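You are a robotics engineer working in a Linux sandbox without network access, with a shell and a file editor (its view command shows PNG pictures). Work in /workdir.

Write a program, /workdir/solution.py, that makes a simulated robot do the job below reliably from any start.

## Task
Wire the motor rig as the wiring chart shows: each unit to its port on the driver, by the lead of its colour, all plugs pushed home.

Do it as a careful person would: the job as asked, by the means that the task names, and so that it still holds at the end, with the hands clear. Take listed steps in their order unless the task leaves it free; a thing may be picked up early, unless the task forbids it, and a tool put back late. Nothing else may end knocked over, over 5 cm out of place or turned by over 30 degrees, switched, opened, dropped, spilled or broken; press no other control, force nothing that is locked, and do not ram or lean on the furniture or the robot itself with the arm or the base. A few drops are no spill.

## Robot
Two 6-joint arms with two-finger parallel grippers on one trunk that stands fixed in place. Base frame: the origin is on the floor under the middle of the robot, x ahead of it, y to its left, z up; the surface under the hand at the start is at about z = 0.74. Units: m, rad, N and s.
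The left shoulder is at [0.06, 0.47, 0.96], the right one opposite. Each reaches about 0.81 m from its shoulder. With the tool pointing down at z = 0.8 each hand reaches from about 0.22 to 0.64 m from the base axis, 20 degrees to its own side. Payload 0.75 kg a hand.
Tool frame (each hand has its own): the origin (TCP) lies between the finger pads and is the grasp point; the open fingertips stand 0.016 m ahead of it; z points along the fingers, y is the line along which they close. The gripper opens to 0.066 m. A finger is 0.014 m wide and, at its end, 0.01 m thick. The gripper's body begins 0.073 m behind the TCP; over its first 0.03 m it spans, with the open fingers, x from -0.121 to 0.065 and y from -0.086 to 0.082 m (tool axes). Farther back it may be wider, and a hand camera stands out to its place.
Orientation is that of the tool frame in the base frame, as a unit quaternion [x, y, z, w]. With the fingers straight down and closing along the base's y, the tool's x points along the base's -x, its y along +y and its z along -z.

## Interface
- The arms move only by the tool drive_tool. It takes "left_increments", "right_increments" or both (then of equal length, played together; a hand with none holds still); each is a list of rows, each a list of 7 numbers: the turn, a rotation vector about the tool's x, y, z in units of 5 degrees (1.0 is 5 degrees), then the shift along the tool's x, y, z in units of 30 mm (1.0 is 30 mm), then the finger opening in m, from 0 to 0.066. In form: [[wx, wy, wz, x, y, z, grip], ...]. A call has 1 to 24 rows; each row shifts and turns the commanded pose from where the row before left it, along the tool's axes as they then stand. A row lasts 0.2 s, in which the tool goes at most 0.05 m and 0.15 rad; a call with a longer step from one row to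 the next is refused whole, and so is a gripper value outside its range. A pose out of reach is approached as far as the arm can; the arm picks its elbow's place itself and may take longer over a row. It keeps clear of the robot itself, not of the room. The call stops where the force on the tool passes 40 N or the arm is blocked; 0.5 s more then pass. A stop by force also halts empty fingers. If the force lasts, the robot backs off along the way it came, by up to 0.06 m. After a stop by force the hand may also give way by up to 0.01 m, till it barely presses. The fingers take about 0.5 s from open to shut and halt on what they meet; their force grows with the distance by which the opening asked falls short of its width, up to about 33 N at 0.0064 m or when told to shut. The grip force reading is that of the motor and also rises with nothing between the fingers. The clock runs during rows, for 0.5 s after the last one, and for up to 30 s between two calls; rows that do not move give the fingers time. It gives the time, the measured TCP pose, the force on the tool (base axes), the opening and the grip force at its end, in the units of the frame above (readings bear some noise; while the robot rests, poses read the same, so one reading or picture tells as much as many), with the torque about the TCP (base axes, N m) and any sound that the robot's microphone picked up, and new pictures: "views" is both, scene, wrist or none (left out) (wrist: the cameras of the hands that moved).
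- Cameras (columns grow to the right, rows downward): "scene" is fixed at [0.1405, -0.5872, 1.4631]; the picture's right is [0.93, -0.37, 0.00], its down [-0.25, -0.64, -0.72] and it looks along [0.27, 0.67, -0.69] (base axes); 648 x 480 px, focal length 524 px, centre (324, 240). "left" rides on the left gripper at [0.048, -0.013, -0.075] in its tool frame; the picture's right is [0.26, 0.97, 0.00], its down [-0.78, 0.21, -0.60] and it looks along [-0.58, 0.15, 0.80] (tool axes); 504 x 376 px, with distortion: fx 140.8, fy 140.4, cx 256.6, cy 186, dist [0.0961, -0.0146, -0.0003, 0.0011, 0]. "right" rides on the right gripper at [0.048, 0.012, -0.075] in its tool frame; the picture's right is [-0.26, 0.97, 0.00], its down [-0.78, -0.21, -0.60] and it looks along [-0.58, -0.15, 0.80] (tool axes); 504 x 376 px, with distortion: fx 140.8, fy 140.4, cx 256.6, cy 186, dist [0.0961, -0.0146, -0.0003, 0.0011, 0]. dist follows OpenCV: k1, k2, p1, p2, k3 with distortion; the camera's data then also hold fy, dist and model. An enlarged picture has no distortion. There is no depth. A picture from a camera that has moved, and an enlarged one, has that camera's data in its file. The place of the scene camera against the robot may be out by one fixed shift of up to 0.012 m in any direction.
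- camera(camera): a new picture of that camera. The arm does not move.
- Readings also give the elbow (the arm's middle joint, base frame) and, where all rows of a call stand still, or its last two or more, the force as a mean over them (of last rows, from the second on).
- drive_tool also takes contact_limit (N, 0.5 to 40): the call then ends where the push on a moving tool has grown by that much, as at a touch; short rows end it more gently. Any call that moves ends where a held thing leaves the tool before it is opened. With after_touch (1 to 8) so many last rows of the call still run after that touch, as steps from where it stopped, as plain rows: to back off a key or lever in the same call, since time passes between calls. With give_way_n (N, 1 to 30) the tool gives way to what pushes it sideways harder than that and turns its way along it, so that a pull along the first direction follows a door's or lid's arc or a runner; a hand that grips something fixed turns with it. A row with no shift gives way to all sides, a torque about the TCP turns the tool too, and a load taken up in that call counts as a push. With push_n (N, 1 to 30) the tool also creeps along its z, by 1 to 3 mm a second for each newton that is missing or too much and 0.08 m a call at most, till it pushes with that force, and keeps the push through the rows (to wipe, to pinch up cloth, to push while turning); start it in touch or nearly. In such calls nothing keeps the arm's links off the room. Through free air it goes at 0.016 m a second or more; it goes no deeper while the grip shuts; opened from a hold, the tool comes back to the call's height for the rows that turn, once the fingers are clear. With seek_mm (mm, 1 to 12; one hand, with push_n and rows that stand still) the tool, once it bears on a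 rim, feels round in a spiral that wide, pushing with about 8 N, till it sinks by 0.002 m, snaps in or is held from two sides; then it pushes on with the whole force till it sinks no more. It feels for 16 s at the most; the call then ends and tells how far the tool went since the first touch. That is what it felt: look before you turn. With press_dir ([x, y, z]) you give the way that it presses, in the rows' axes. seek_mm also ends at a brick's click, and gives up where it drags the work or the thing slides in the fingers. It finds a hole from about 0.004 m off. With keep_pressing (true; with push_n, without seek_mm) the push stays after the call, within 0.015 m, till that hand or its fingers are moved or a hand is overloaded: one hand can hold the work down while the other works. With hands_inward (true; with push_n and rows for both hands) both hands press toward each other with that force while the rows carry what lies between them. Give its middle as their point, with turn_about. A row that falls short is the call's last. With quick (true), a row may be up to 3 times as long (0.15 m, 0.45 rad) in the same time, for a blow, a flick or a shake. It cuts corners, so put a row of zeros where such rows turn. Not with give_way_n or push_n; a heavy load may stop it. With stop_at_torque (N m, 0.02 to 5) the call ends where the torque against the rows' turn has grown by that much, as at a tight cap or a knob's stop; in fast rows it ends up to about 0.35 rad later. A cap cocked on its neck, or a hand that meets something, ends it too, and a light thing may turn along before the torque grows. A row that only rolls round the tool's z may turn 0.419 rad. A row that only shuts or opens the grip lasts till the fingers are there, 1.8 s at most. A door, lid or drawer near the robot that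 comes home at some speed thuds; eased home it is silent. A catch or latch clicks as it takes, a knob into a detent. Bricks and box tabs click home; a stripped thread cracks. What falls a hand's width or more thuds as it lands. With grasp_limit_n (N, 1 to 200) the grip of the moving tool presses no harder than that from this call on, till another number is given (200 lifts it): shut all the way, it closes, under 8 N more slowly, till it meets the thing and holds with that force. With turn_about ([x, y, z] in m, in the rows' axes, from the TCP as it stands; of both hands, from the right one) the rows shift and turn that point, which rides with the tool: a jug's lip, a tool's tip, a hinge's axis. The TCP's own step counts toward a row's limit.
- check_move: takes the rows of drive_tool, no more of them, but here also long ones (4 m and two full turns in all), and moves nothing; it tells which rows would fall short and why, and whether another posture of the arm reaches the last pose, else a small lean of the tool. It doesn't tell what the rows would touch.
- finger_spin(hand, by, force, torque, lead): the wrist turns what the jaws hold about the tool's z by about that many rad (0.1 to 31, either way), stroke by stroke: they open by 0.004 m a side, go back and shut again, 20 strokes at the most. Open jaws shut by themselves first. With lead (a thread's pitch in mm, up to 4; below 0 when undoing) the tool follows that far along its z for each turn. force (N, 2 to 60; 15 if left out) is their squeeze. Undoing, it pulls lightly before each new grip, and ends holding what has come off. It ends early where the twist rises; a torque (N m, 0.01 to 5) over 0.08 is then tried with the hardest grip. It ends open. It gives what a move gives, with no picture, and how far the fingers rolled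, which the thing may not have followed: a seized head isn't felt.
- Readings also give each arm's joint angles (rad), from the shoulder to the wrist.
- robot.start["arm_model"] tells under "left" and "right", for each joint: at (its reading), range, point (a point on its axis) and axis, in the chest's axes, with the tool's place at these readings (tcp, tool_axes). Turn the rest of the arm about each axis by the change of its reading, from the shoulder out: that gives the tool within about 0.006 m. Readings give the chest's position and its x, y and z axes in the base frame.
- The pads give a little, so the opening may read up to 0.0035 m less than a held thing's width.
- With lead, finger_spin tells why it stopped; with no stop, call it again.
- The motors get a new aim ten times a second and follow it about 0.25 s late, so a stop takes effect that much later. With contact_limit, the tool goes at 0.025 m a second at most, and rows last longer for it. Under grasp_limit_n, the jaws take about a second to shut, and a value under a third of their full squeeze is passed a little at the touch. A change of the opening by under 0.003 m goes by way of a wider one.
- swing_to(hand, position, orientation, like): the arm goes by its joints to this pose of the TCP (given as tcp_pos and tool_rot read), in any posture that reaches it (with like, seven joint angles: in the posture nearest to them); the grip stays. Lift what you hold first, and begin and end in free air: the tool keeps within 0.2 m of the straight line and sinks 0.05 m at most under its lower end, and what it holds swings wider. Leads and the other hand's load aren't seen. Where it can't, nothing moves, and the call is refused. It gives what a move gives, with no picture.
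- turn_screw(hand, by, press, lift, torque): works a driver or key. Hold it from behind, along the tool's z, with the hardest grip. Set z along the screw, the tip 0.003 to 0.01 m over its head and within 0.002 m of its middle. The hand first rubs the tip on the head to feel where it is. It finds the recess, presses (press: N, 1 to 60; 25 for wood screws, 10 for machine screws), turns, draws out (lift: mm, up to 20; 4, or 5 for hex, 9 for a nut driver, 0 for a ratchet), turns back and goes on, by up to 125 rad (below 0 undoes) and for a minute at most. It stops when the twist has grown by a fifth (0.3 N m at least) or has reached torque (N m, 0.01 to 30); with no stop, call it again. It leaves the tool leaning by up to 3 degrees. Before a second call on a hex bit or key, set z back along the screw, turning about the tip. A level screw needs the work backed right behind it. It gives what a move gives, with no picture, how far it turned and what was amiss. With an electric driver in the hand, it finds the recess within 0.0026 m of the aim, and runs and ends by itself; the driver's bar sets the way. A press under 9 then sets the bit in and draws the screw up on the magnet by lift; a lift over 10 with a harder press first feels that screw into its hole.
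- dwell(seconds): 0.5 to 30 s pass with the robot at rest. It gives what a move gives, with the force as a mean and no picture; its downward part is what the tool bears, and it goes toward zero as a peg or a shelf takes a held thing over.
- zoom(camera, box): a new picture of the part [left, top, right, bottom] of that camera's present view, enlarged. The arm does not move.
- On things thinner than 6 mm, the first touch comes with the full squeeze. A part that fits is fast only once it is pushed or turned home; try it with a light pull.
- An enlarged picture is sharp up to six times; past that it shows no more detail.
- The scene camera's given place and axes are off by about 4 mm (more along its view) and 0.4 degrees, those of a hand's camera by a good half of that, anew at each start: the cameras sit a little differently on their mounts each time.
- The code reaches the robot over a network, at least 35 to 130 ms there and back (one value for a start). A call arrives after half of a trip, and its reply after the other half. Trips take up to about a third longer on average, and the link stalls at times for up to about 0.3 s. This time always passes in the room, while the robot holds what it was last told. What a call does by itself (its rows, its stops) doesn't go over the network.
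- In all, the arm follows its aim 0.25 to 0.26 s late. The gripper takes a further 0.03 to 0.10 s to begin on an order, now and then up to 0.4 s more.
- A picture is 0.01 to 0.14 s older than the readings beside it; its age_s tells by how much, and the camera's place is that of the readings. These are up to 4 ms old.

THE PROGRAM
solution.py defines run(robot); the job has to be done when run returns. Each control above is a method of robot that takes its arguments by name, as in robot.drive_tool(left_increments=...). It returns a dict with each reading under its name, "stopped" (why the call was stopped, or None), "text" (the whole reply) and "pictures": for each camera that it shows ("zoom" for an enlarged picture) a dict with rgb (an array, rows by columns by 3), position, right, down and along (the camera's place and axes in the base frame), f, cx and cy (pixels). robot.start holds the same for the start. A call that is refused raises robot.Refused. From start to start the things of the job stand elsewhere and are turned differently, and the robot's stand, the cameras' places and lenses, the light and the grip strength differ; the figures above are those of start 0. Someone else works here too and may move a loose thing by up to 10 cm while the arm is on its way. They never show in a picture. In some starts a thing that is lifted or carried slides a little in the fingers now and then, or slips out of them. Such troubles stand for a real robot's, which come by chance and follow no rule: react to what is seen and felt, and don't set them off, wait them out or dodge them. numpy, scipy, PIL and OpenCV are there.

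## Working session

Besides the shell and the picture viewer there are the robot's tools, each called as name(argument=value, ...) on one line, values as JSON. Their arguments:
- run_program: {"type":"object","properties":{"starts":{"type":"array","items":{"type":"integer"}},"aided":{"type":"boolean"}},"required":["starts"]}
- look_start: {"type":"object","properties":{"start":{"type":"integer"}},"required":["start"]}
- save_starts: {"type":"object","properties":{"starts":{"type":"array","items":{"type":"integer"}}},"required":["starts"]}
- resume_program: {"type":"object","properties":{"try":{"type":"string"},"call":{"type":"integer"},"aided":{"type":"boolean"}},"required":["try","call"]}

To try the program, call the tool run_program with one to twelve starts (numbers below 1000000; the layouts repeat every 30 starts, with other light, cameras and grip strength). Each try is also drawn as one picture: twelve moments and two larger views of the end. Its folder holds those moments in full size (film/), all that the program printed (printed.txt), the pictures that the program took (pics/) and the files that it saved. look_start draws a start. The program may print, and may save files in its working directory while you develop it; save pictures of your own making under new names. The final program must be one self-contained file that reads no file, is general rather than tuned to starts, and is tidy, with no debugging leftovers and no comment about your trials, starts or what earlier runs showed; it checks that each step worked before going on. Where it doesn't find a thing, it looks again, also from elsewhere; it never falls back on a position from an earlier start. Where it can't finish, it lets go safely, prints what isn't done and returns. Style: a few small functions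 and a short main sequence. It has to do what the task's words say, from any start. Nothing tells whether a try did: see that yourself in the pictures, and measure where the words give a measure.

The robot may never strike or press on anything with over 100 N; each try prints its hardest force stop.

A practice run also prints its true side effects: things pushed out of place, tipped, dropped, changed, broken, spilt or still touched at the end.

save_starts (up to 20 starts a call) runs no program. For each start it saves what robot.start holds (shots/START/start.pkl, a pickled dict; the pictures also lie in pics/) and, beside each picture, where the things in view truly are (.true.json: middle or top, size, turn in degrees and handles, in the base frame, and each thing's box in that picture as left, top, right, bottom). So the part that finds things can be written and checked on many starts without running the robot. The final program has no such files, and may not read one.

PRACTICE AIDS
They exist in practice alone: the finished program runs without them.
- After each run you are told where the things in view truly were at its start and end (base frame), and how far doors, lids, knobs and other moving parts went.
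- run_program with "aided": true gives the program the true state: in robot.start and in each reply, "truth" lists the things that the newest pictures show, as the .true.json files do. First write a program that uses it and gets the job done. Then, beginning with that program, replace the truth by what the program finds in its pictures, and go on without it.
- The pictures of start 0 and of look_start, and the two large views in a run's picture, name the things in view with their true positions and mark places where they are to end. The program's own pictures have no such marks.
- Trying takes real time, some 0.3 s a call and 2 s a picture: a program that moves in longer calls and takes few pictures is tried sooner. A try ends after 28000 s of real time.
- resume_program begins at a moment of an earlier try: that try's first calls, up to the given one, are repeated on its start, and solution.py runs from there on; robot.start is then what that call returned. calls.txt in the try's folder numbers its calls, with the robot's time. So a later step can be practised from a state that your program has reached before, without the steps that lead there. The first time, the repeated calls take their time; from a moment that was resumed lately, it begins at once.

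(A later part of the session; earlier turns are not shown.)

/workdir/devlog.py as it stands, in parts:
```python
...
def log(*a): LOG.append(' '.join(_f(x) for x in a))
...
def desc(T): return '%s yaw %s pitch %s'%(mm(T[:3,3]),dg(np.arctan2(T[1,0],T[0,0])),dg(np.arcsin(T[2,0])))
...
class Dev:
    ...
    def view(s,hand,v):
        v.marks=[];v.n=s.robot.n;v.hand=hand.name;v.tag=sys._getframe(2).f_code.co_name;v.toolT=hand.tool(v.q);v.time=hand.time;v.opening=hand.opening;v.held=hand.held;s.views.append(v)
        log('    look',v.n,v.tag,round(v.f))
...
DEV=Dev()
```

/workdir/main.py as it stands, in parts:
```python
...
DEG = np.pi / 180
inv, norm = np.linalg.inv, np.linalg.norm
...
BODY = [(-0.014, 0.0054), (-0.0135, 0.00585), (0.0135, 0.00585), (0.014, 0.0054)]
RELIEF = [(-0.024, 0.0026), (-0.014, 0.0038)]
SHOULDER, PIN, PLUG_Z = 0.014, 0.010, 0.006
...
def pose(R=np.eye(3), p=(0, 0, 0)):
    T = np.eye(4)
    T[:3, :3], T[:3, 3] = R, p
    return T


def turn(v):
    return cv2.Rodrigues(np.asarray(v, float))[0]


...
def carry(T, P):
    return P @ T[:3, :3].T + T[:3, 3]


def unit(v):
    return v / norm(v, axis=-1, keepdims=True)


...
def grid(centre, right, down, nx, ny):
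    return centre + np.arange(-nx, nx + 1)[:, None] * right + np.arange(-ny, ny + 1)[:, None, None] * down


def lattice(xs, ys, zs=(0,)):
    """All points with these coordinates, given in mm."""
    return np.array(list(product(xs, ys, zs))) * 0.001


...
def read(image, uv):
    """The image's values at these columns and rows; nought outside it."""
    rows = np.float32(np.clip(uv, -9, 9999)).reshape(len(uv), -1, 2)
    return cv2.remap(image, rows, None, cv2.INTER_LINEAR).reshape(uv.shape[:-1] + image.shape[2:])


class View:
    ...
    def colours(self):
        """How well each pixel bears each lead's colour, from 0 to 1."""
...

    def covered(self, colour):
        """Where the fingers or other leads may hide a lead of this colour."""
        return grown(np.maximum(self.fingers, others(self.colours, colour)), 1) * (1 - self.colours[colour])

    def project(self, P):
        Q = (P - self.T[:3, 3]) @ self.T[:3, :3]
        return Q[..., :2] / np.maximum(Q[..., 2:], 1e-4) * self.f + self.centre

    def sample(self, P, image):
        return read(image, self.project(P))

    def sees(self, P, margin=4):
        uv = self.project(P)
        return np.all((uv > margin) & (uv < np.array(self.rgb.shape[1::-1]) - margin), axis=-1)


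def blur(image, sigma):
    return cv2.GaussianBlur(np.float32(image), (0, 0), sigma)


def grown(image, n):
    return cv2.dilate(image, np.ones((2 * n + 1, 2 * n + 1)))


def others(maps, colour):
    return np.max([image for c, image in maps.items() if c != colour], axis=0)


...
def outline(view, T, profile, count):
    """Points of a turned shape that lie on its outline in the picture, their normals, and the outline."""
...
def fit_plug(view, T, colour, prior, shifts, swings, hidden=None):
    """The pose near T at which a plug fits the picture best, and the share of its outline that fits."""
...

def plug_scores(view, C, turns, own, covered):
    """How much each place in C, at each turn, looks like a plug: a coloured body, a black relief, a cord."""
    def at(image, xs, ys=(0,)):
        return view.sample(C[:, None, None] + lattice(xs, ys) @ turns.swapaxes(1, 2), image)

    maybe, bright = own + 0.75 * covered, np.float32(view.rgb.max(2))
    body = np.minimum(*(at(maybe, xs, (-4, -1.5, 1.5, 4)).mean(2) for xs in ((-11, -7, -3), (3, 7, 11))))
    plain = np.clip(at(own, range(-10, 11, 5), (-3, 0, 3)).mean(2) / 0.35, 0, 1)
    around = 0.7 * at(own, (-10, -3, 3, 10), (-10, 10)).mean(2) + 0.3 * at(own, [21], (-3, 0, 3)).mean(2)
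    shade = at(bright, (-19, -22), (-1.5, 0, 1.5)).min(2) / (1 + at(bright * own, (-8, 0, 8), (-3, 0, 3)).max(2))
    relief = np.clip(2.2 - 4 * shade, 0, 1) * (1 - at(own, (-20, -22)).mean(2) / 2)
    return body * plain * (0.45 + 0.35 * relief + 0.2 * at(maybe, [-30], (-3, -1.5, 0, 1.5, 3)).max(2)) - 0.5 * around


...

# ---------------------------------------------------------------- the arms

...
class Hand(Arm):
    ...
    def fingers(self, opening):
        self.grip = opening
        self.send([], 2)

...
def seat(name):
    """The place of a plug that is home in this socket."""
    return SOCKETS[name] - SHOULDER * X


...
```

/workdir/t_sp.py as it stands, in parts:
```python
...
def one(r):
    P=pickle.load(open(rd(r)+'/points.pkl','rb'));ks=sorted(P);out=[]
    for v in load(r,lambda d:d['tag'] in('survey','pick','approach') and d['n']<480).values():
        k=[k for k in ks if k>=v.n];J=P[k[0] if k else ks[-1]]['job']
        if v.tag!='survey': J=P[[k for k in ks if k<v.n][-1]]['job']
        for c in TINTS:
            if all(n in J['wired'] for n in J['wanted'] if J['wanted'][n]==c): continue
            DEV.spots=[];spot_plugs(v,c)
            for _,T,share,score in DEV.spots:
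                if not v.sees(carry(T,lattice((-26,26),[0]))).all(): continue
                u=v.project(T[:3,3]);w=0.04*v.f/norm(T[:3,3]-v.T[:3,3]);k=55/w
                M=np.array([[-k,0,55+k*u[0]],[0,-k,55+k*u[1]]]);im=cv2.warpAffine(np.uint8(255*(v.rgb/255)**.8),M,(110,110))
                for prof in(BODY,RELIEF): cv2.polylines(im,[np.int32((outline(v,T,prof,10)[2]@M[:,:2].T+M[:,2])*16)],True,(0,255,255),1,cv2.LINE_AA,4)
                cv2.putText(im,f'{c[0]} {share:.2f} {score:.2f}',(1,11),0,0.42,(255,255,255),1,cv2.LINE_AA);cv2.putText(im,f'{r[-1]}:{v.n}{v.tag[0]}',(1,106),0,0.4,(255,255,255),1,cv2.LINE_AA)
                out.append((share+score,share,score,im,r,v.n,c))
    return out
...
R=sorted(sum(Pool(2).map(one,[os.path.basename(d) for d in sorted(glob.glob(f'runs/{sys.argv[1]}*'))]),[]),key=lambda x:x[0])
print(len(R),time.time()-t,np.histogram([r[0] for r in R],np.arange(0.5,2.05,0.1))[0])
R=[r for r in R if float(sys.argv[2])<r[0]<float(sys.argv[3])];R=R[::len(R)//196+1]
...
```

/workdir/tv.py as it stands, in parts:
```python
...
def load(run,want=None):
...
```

View /workdir/v/a.png

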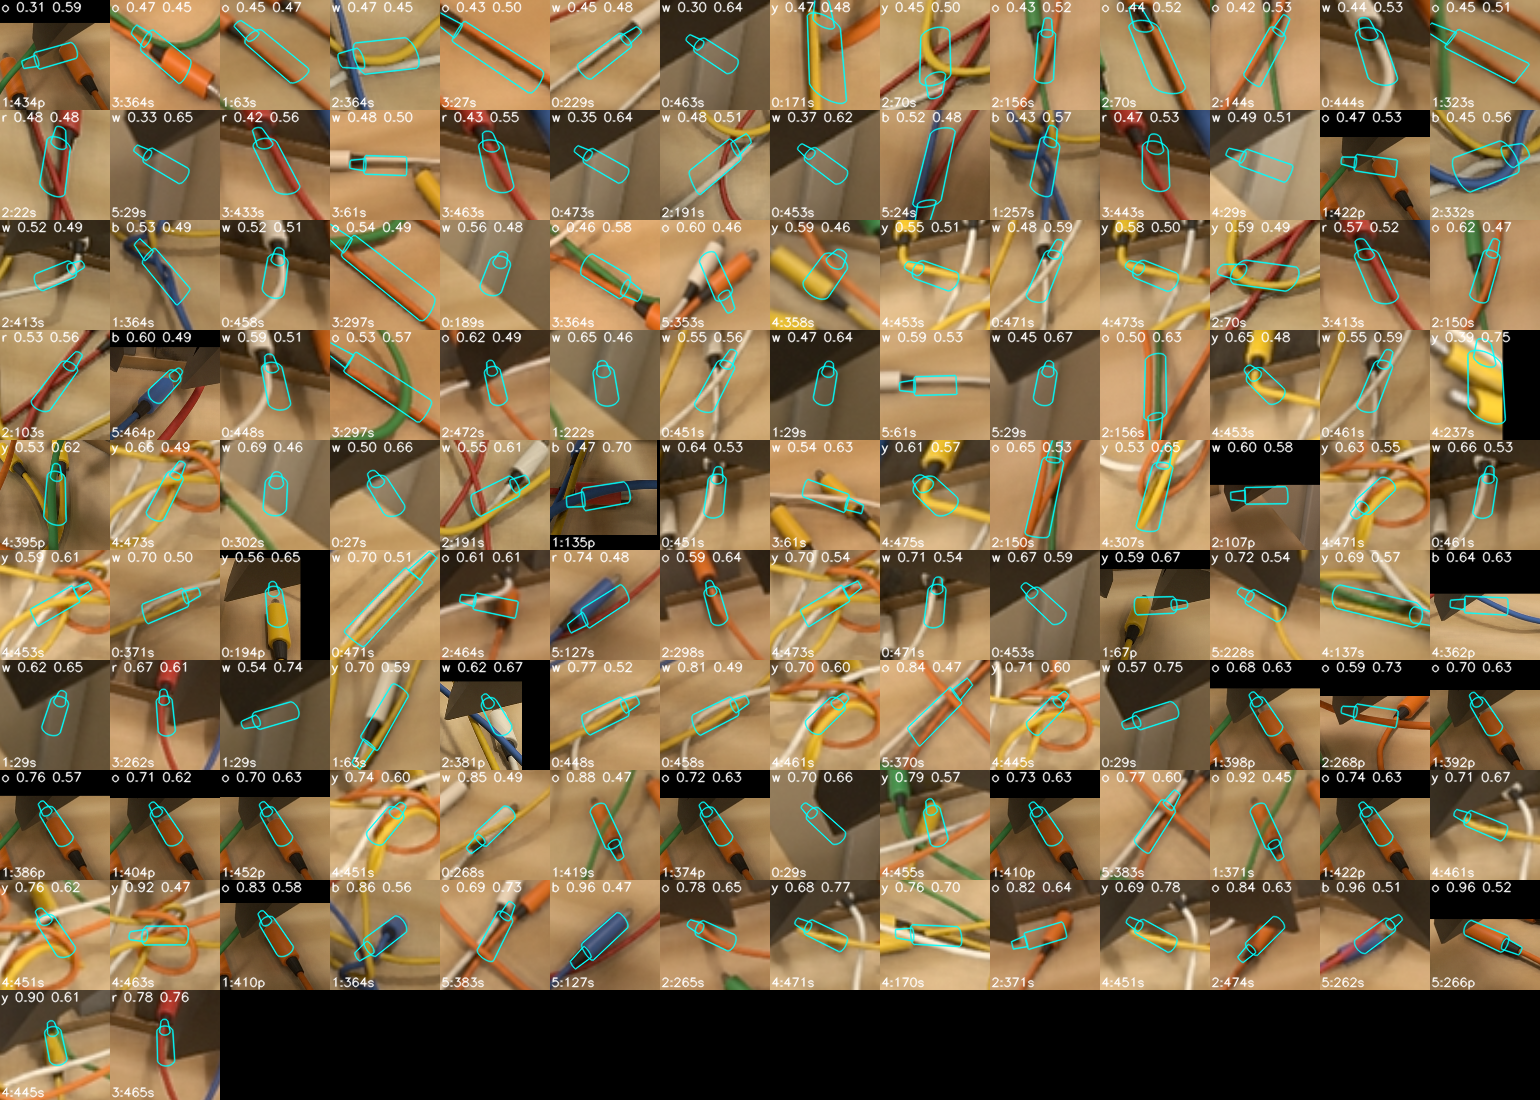

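```bash
cd /workdir && python3 - <<'E'
s=open('main.py').read()
a=s.index("def plug_scores(");b=s.index("# ---------------------------------------------------------------- the arms")
s=s[:a]+'''def plug_scores(view, C, turns, own, covered, dark):
    """How much each place in C, at each turn, looks like a plug: a coloured body, a black relief, a cord."""
    axes = turns[:, :, 0]
    sides = unit(np.cross(axes, (C - view.T[:3, 3])[:, None]))

    def at(image, xs, ys):
        x, y, _ = lattice(xs, ys).T[..., None]
        return view.sample(C[:, None, None] + x * axes[:, None] + y * sides[:, :, None], image)

    body, hidden = (at(image, (-9, -4, 1, 6, 11), (-4.2, -1.5, 1.5, 4.2)).mean(2) for image in (own, covered))
    around = 0.7 * at(own, (-10, -3, 3, 10), (-9, 9)).mean(2) + 0.3 * at(own, [21], (-3, 0, 3)).mean(2)
    relief = at(dark, (-17, -20, -23), (-1, 1)).max(2) * (1 - at(own, [-21], (-1, 1)).mean(2) / 2)
    cord = at(own + 0.6 * covered, [-31], (-3, -1.5, 0, 1.5, 3)).max(2)
    return np.clip(body / 0.6, 0, 1) * body / (1.01 - hidden) * (1 - around) * (0.4 + 0.4 * relief + 0.2 * cord)


def spot_plugs(view, colour, wired):
    """The plugs of one colour that lie on the bench in this view: (how sure, pose)."""
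    def hidden(T, P):
        return view.sample(carry(T, P), grown(covered, 1)) > 0.5

    known = view.fingers.copy()
    for name in wired:
        cv2.fillConvexPoly(known, np.int32(outline(view, pose(p=seat(name)), BODY + RELIEF, 1)[2]), 1)
    own = view.colours[colour] * (1 - grown(known - view.fingers, 2))
    covered = grown(np.maximum(known, others(view.colours, colour)), 1) * (1 - own)
    P = grid(np.array([-0.176, view.T[1, 3], PLUG_Z]), 0.002 * Y, 0.002 * X, 150, 85)
    near = (norm(P - view.T[:3, 3], axis=-1) < 3 * view.T[2, 3]) & (np.abs(P[..., 1]) < 0.42)
    solid, plain = (cv2.blur(view.sample(P, image), (5, 5)) for image in (own + 0.75 * covered, own))
    C = P[near & (solid > 0.55) & (plain > 0.25)][:4000]
    if not len(C):
        return []
    bright = np.float32(view.rgb.max(2))
    shade = bright / min(np.average(bright, weights=own), view.wood[0])
    dark = np.maximum(np.clip(2.6 - 4 * shade, 0, 1) * (1 - known), 0.4 * covered) * (1 - own)
    turns = np.array([turn(a * Z) for a in np.arange(0, 360, 10) * DEG])
    score, found = plug_scores(view, C, turns, own, covered, dark), []
    for _ in range(4):
        k, a = np.unravel_index(score.argmax(), score.shape)
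        if score[k, a] < 0.35:
            break
        T, share = fit_plug(view, pose(turns[a], C[k]), colour, lying, lattice(range(-5, 6), range(-3, 4)),
                            lattice([0], [0], range(-240, 241, 60)), hidden)
        both = np.array([T[:3, :3], T[:3, :3] * [-1, -1, 1]])
        looks = plug_scores(view, T[None, :3, 3], both, own, covered, dark)[0]
        log("    spot", colour, desc(T), round(share, 2), looks.round(2))  #D
        if view.sees(carry(T, lattice((-26, 26), [0]))).all():
            found.append((share * looks.max(), pose(both[looks.argmax()], T[:3, 3])))
            DEV.spots.append((colour, found[-1][1], share, looks.max()))  #D
        apart = np.abs((C - C[k]) @ turns[a])
        score[(apart[:, 0] < 0.02) & (apart[:, 1] < 0.008)] = 0
    return found


'''+s[b:]
a=s.index("    def covered(self, colour):");b=s.index("    def project(self, P):")
s=s[:a]+s[b:]
open('main.py','w').write(s)
s=open('t_sp.py').read()
s=s.replace("spot_plugs(v,c)","spot_plugs(v,c,J['wired'])").replace("(share+score,","(share*score,").replace("np.arange(0.5,2.05,0.1)","np.arange(0,1.05,0.1)")
open('t_sp.py','w').write(s)
E
OMP_NUM_THREADS=1 python3 t_sp.py 016 0.15 0.75
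```

```text
799 62.139907360076904 [ 30  54  45  35  24  48  82 115 144 222]
```

View /workdir/v/a.png

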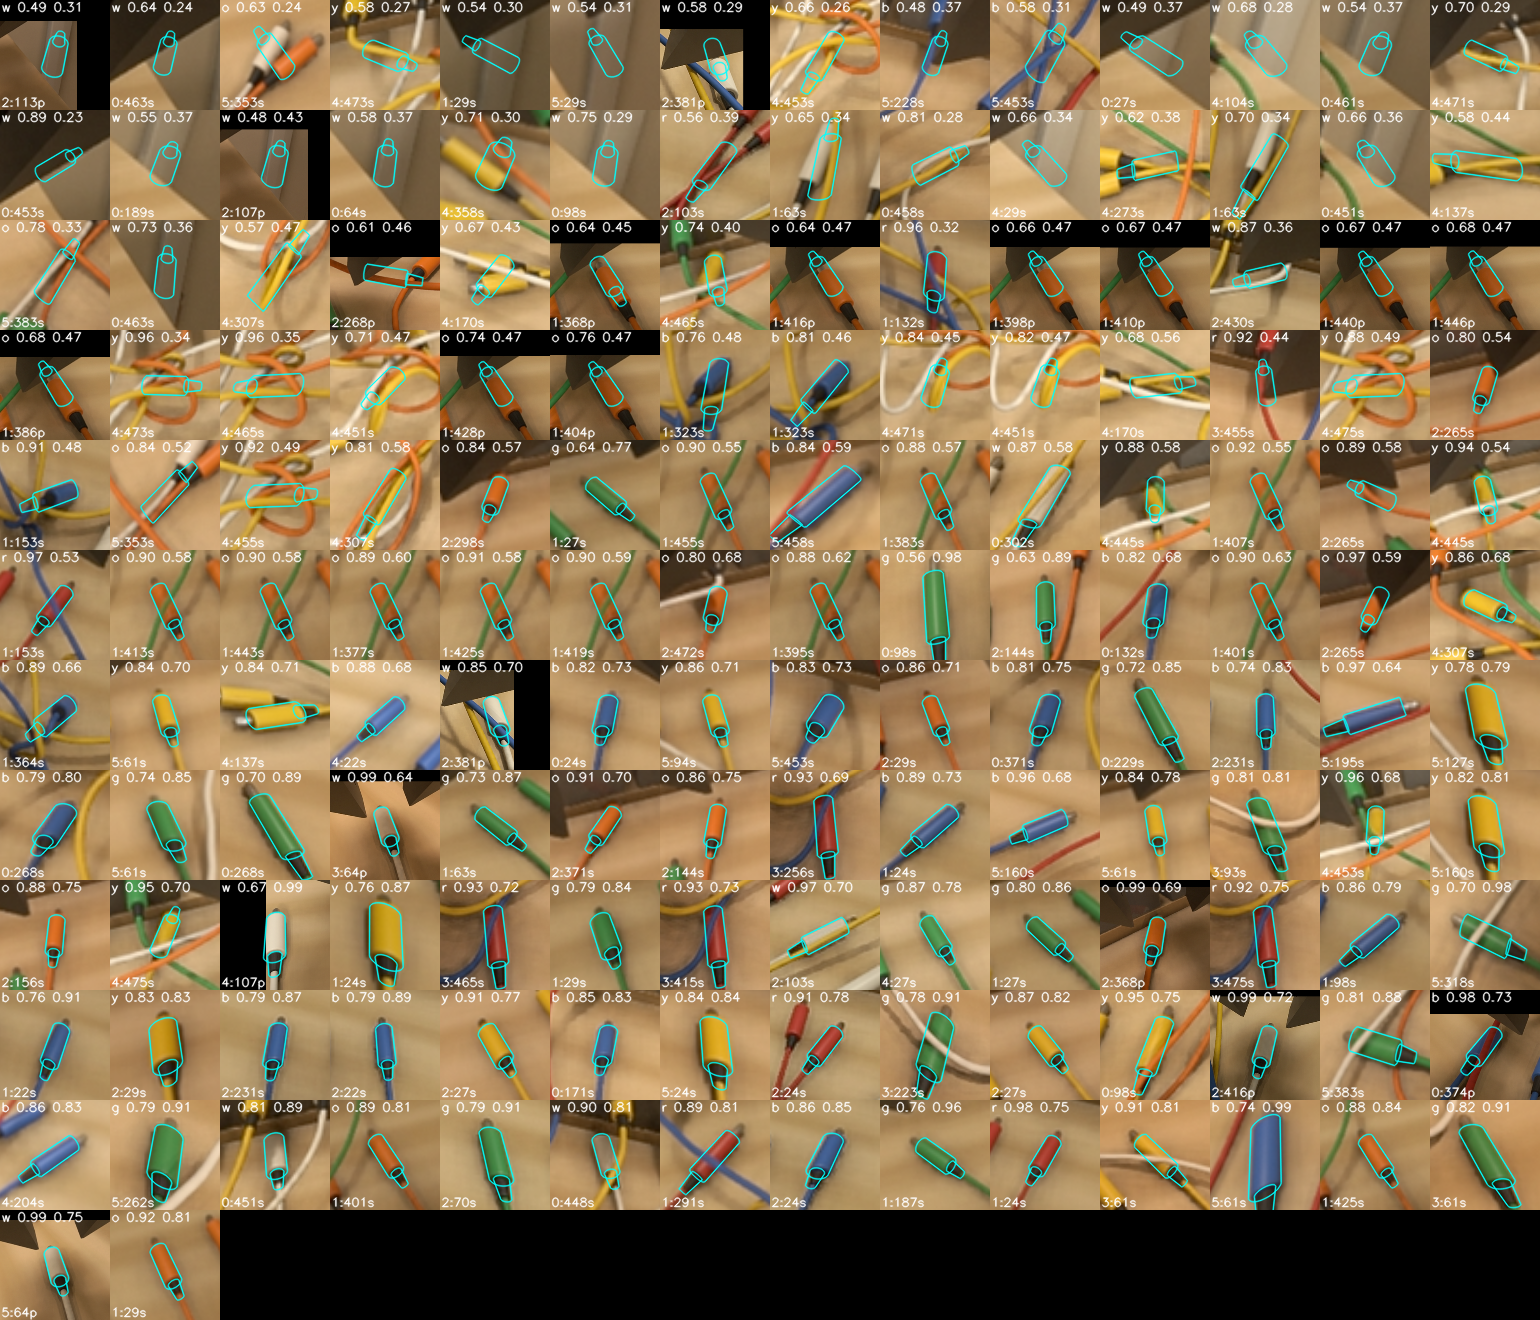

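```bash
cd /workdir && cat > t1.py <<'E'
from tv import *
from main import *
R=[]
for s in range(6):
    L=open(f'runs/016_start{s}/log.txt').read().split('\n');col={};c=None
    for l in L:
        if l.startswith('PLAN'): c=l.split()[3]
        if l.startswith('    look') : col[int(l.split()[1])]=c
    for v in load(f'016_start{s}',lambda d:d['tag']=='in_hand').values():
        if not v.marks: continue
        T=v.marks[0];c=col[v.n]
        P=carry(T,lattice(range(-24,9,2),(-3,0,3),[3]))
        R.append((round(float(v.sample(P,others(v.colours,c)).mean()),2),round(float(v.sample(P,v.colours[c]).mean()),2),s,v.n,c))
R.sort();print(R[-22:]);print(sorted(R,key=lambda r:r[1])[:12])
E
python3 t1.py
```

```text
[(0.01, 0.69, 5, 136, 'red'), (0.01, 0.7, 2, 345, 'blue'), (0.01, 0.71, 3, 107, 'blue'), (0.01, 0.71, 5, 111, 'red'), (0.01, 0.72, 2, 44, 'yellow'), (0.01, 0.72, 3, 172, 'yellow'), (0.01, 0.75, 1, 78, 'yellow'), (0.01, 0.75, 3, 383, 'orange'), (0.02, 0.47, 3, 375, 'orange'), (0.02, 0.5, 3, 311, 'green'), (0.02, 0.72, 5, 328, 'orange'), (0.02, 0.73, 5, 209, 'blue'), (0.02, 0.74, 5, 175, 'yellow'), (0.03, 0.71, 2, 242, 'green'), (0.04, 0.65, 2, 448, 'white'), (0.04, 0.72, 0, 385, 'blue'), (0.04, 0.75, 5, 399, 'green'), (0.09, 0.57, 5, 310, 'green'), (0.35, 0.41, 1, 145, 'blue'), (0.36, 0.59, 4, 402, 'yellow'), (0.39, 0.41, 1, 141, 'blue'), (0.69, 0.0, 5, 516, 'blue')]
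[(0.69, 0.0, 5, 516, 'blue'), (0.0, 0.09, 1, 300, 'white'), (0.0, 0.12, 3, 38, 'white'), (0.0, 0.12, 3, 70, 'white'), (0.0, 0.14, 2, 388, 'white'), (0.0, 0.14, 3, 77, 'white'), (0.0, 0.15, 5, 70, 'white'), (0.0, 0.23, 2, 440, 'white'), (0.0, 0.25, 1, 307, 'white'), (0.0, 0.28, 0, 354, 'white'), (0.0, 0.31, 1, 267, 'white'), (0.01, 0.36, 3, 314, 'green')]
```

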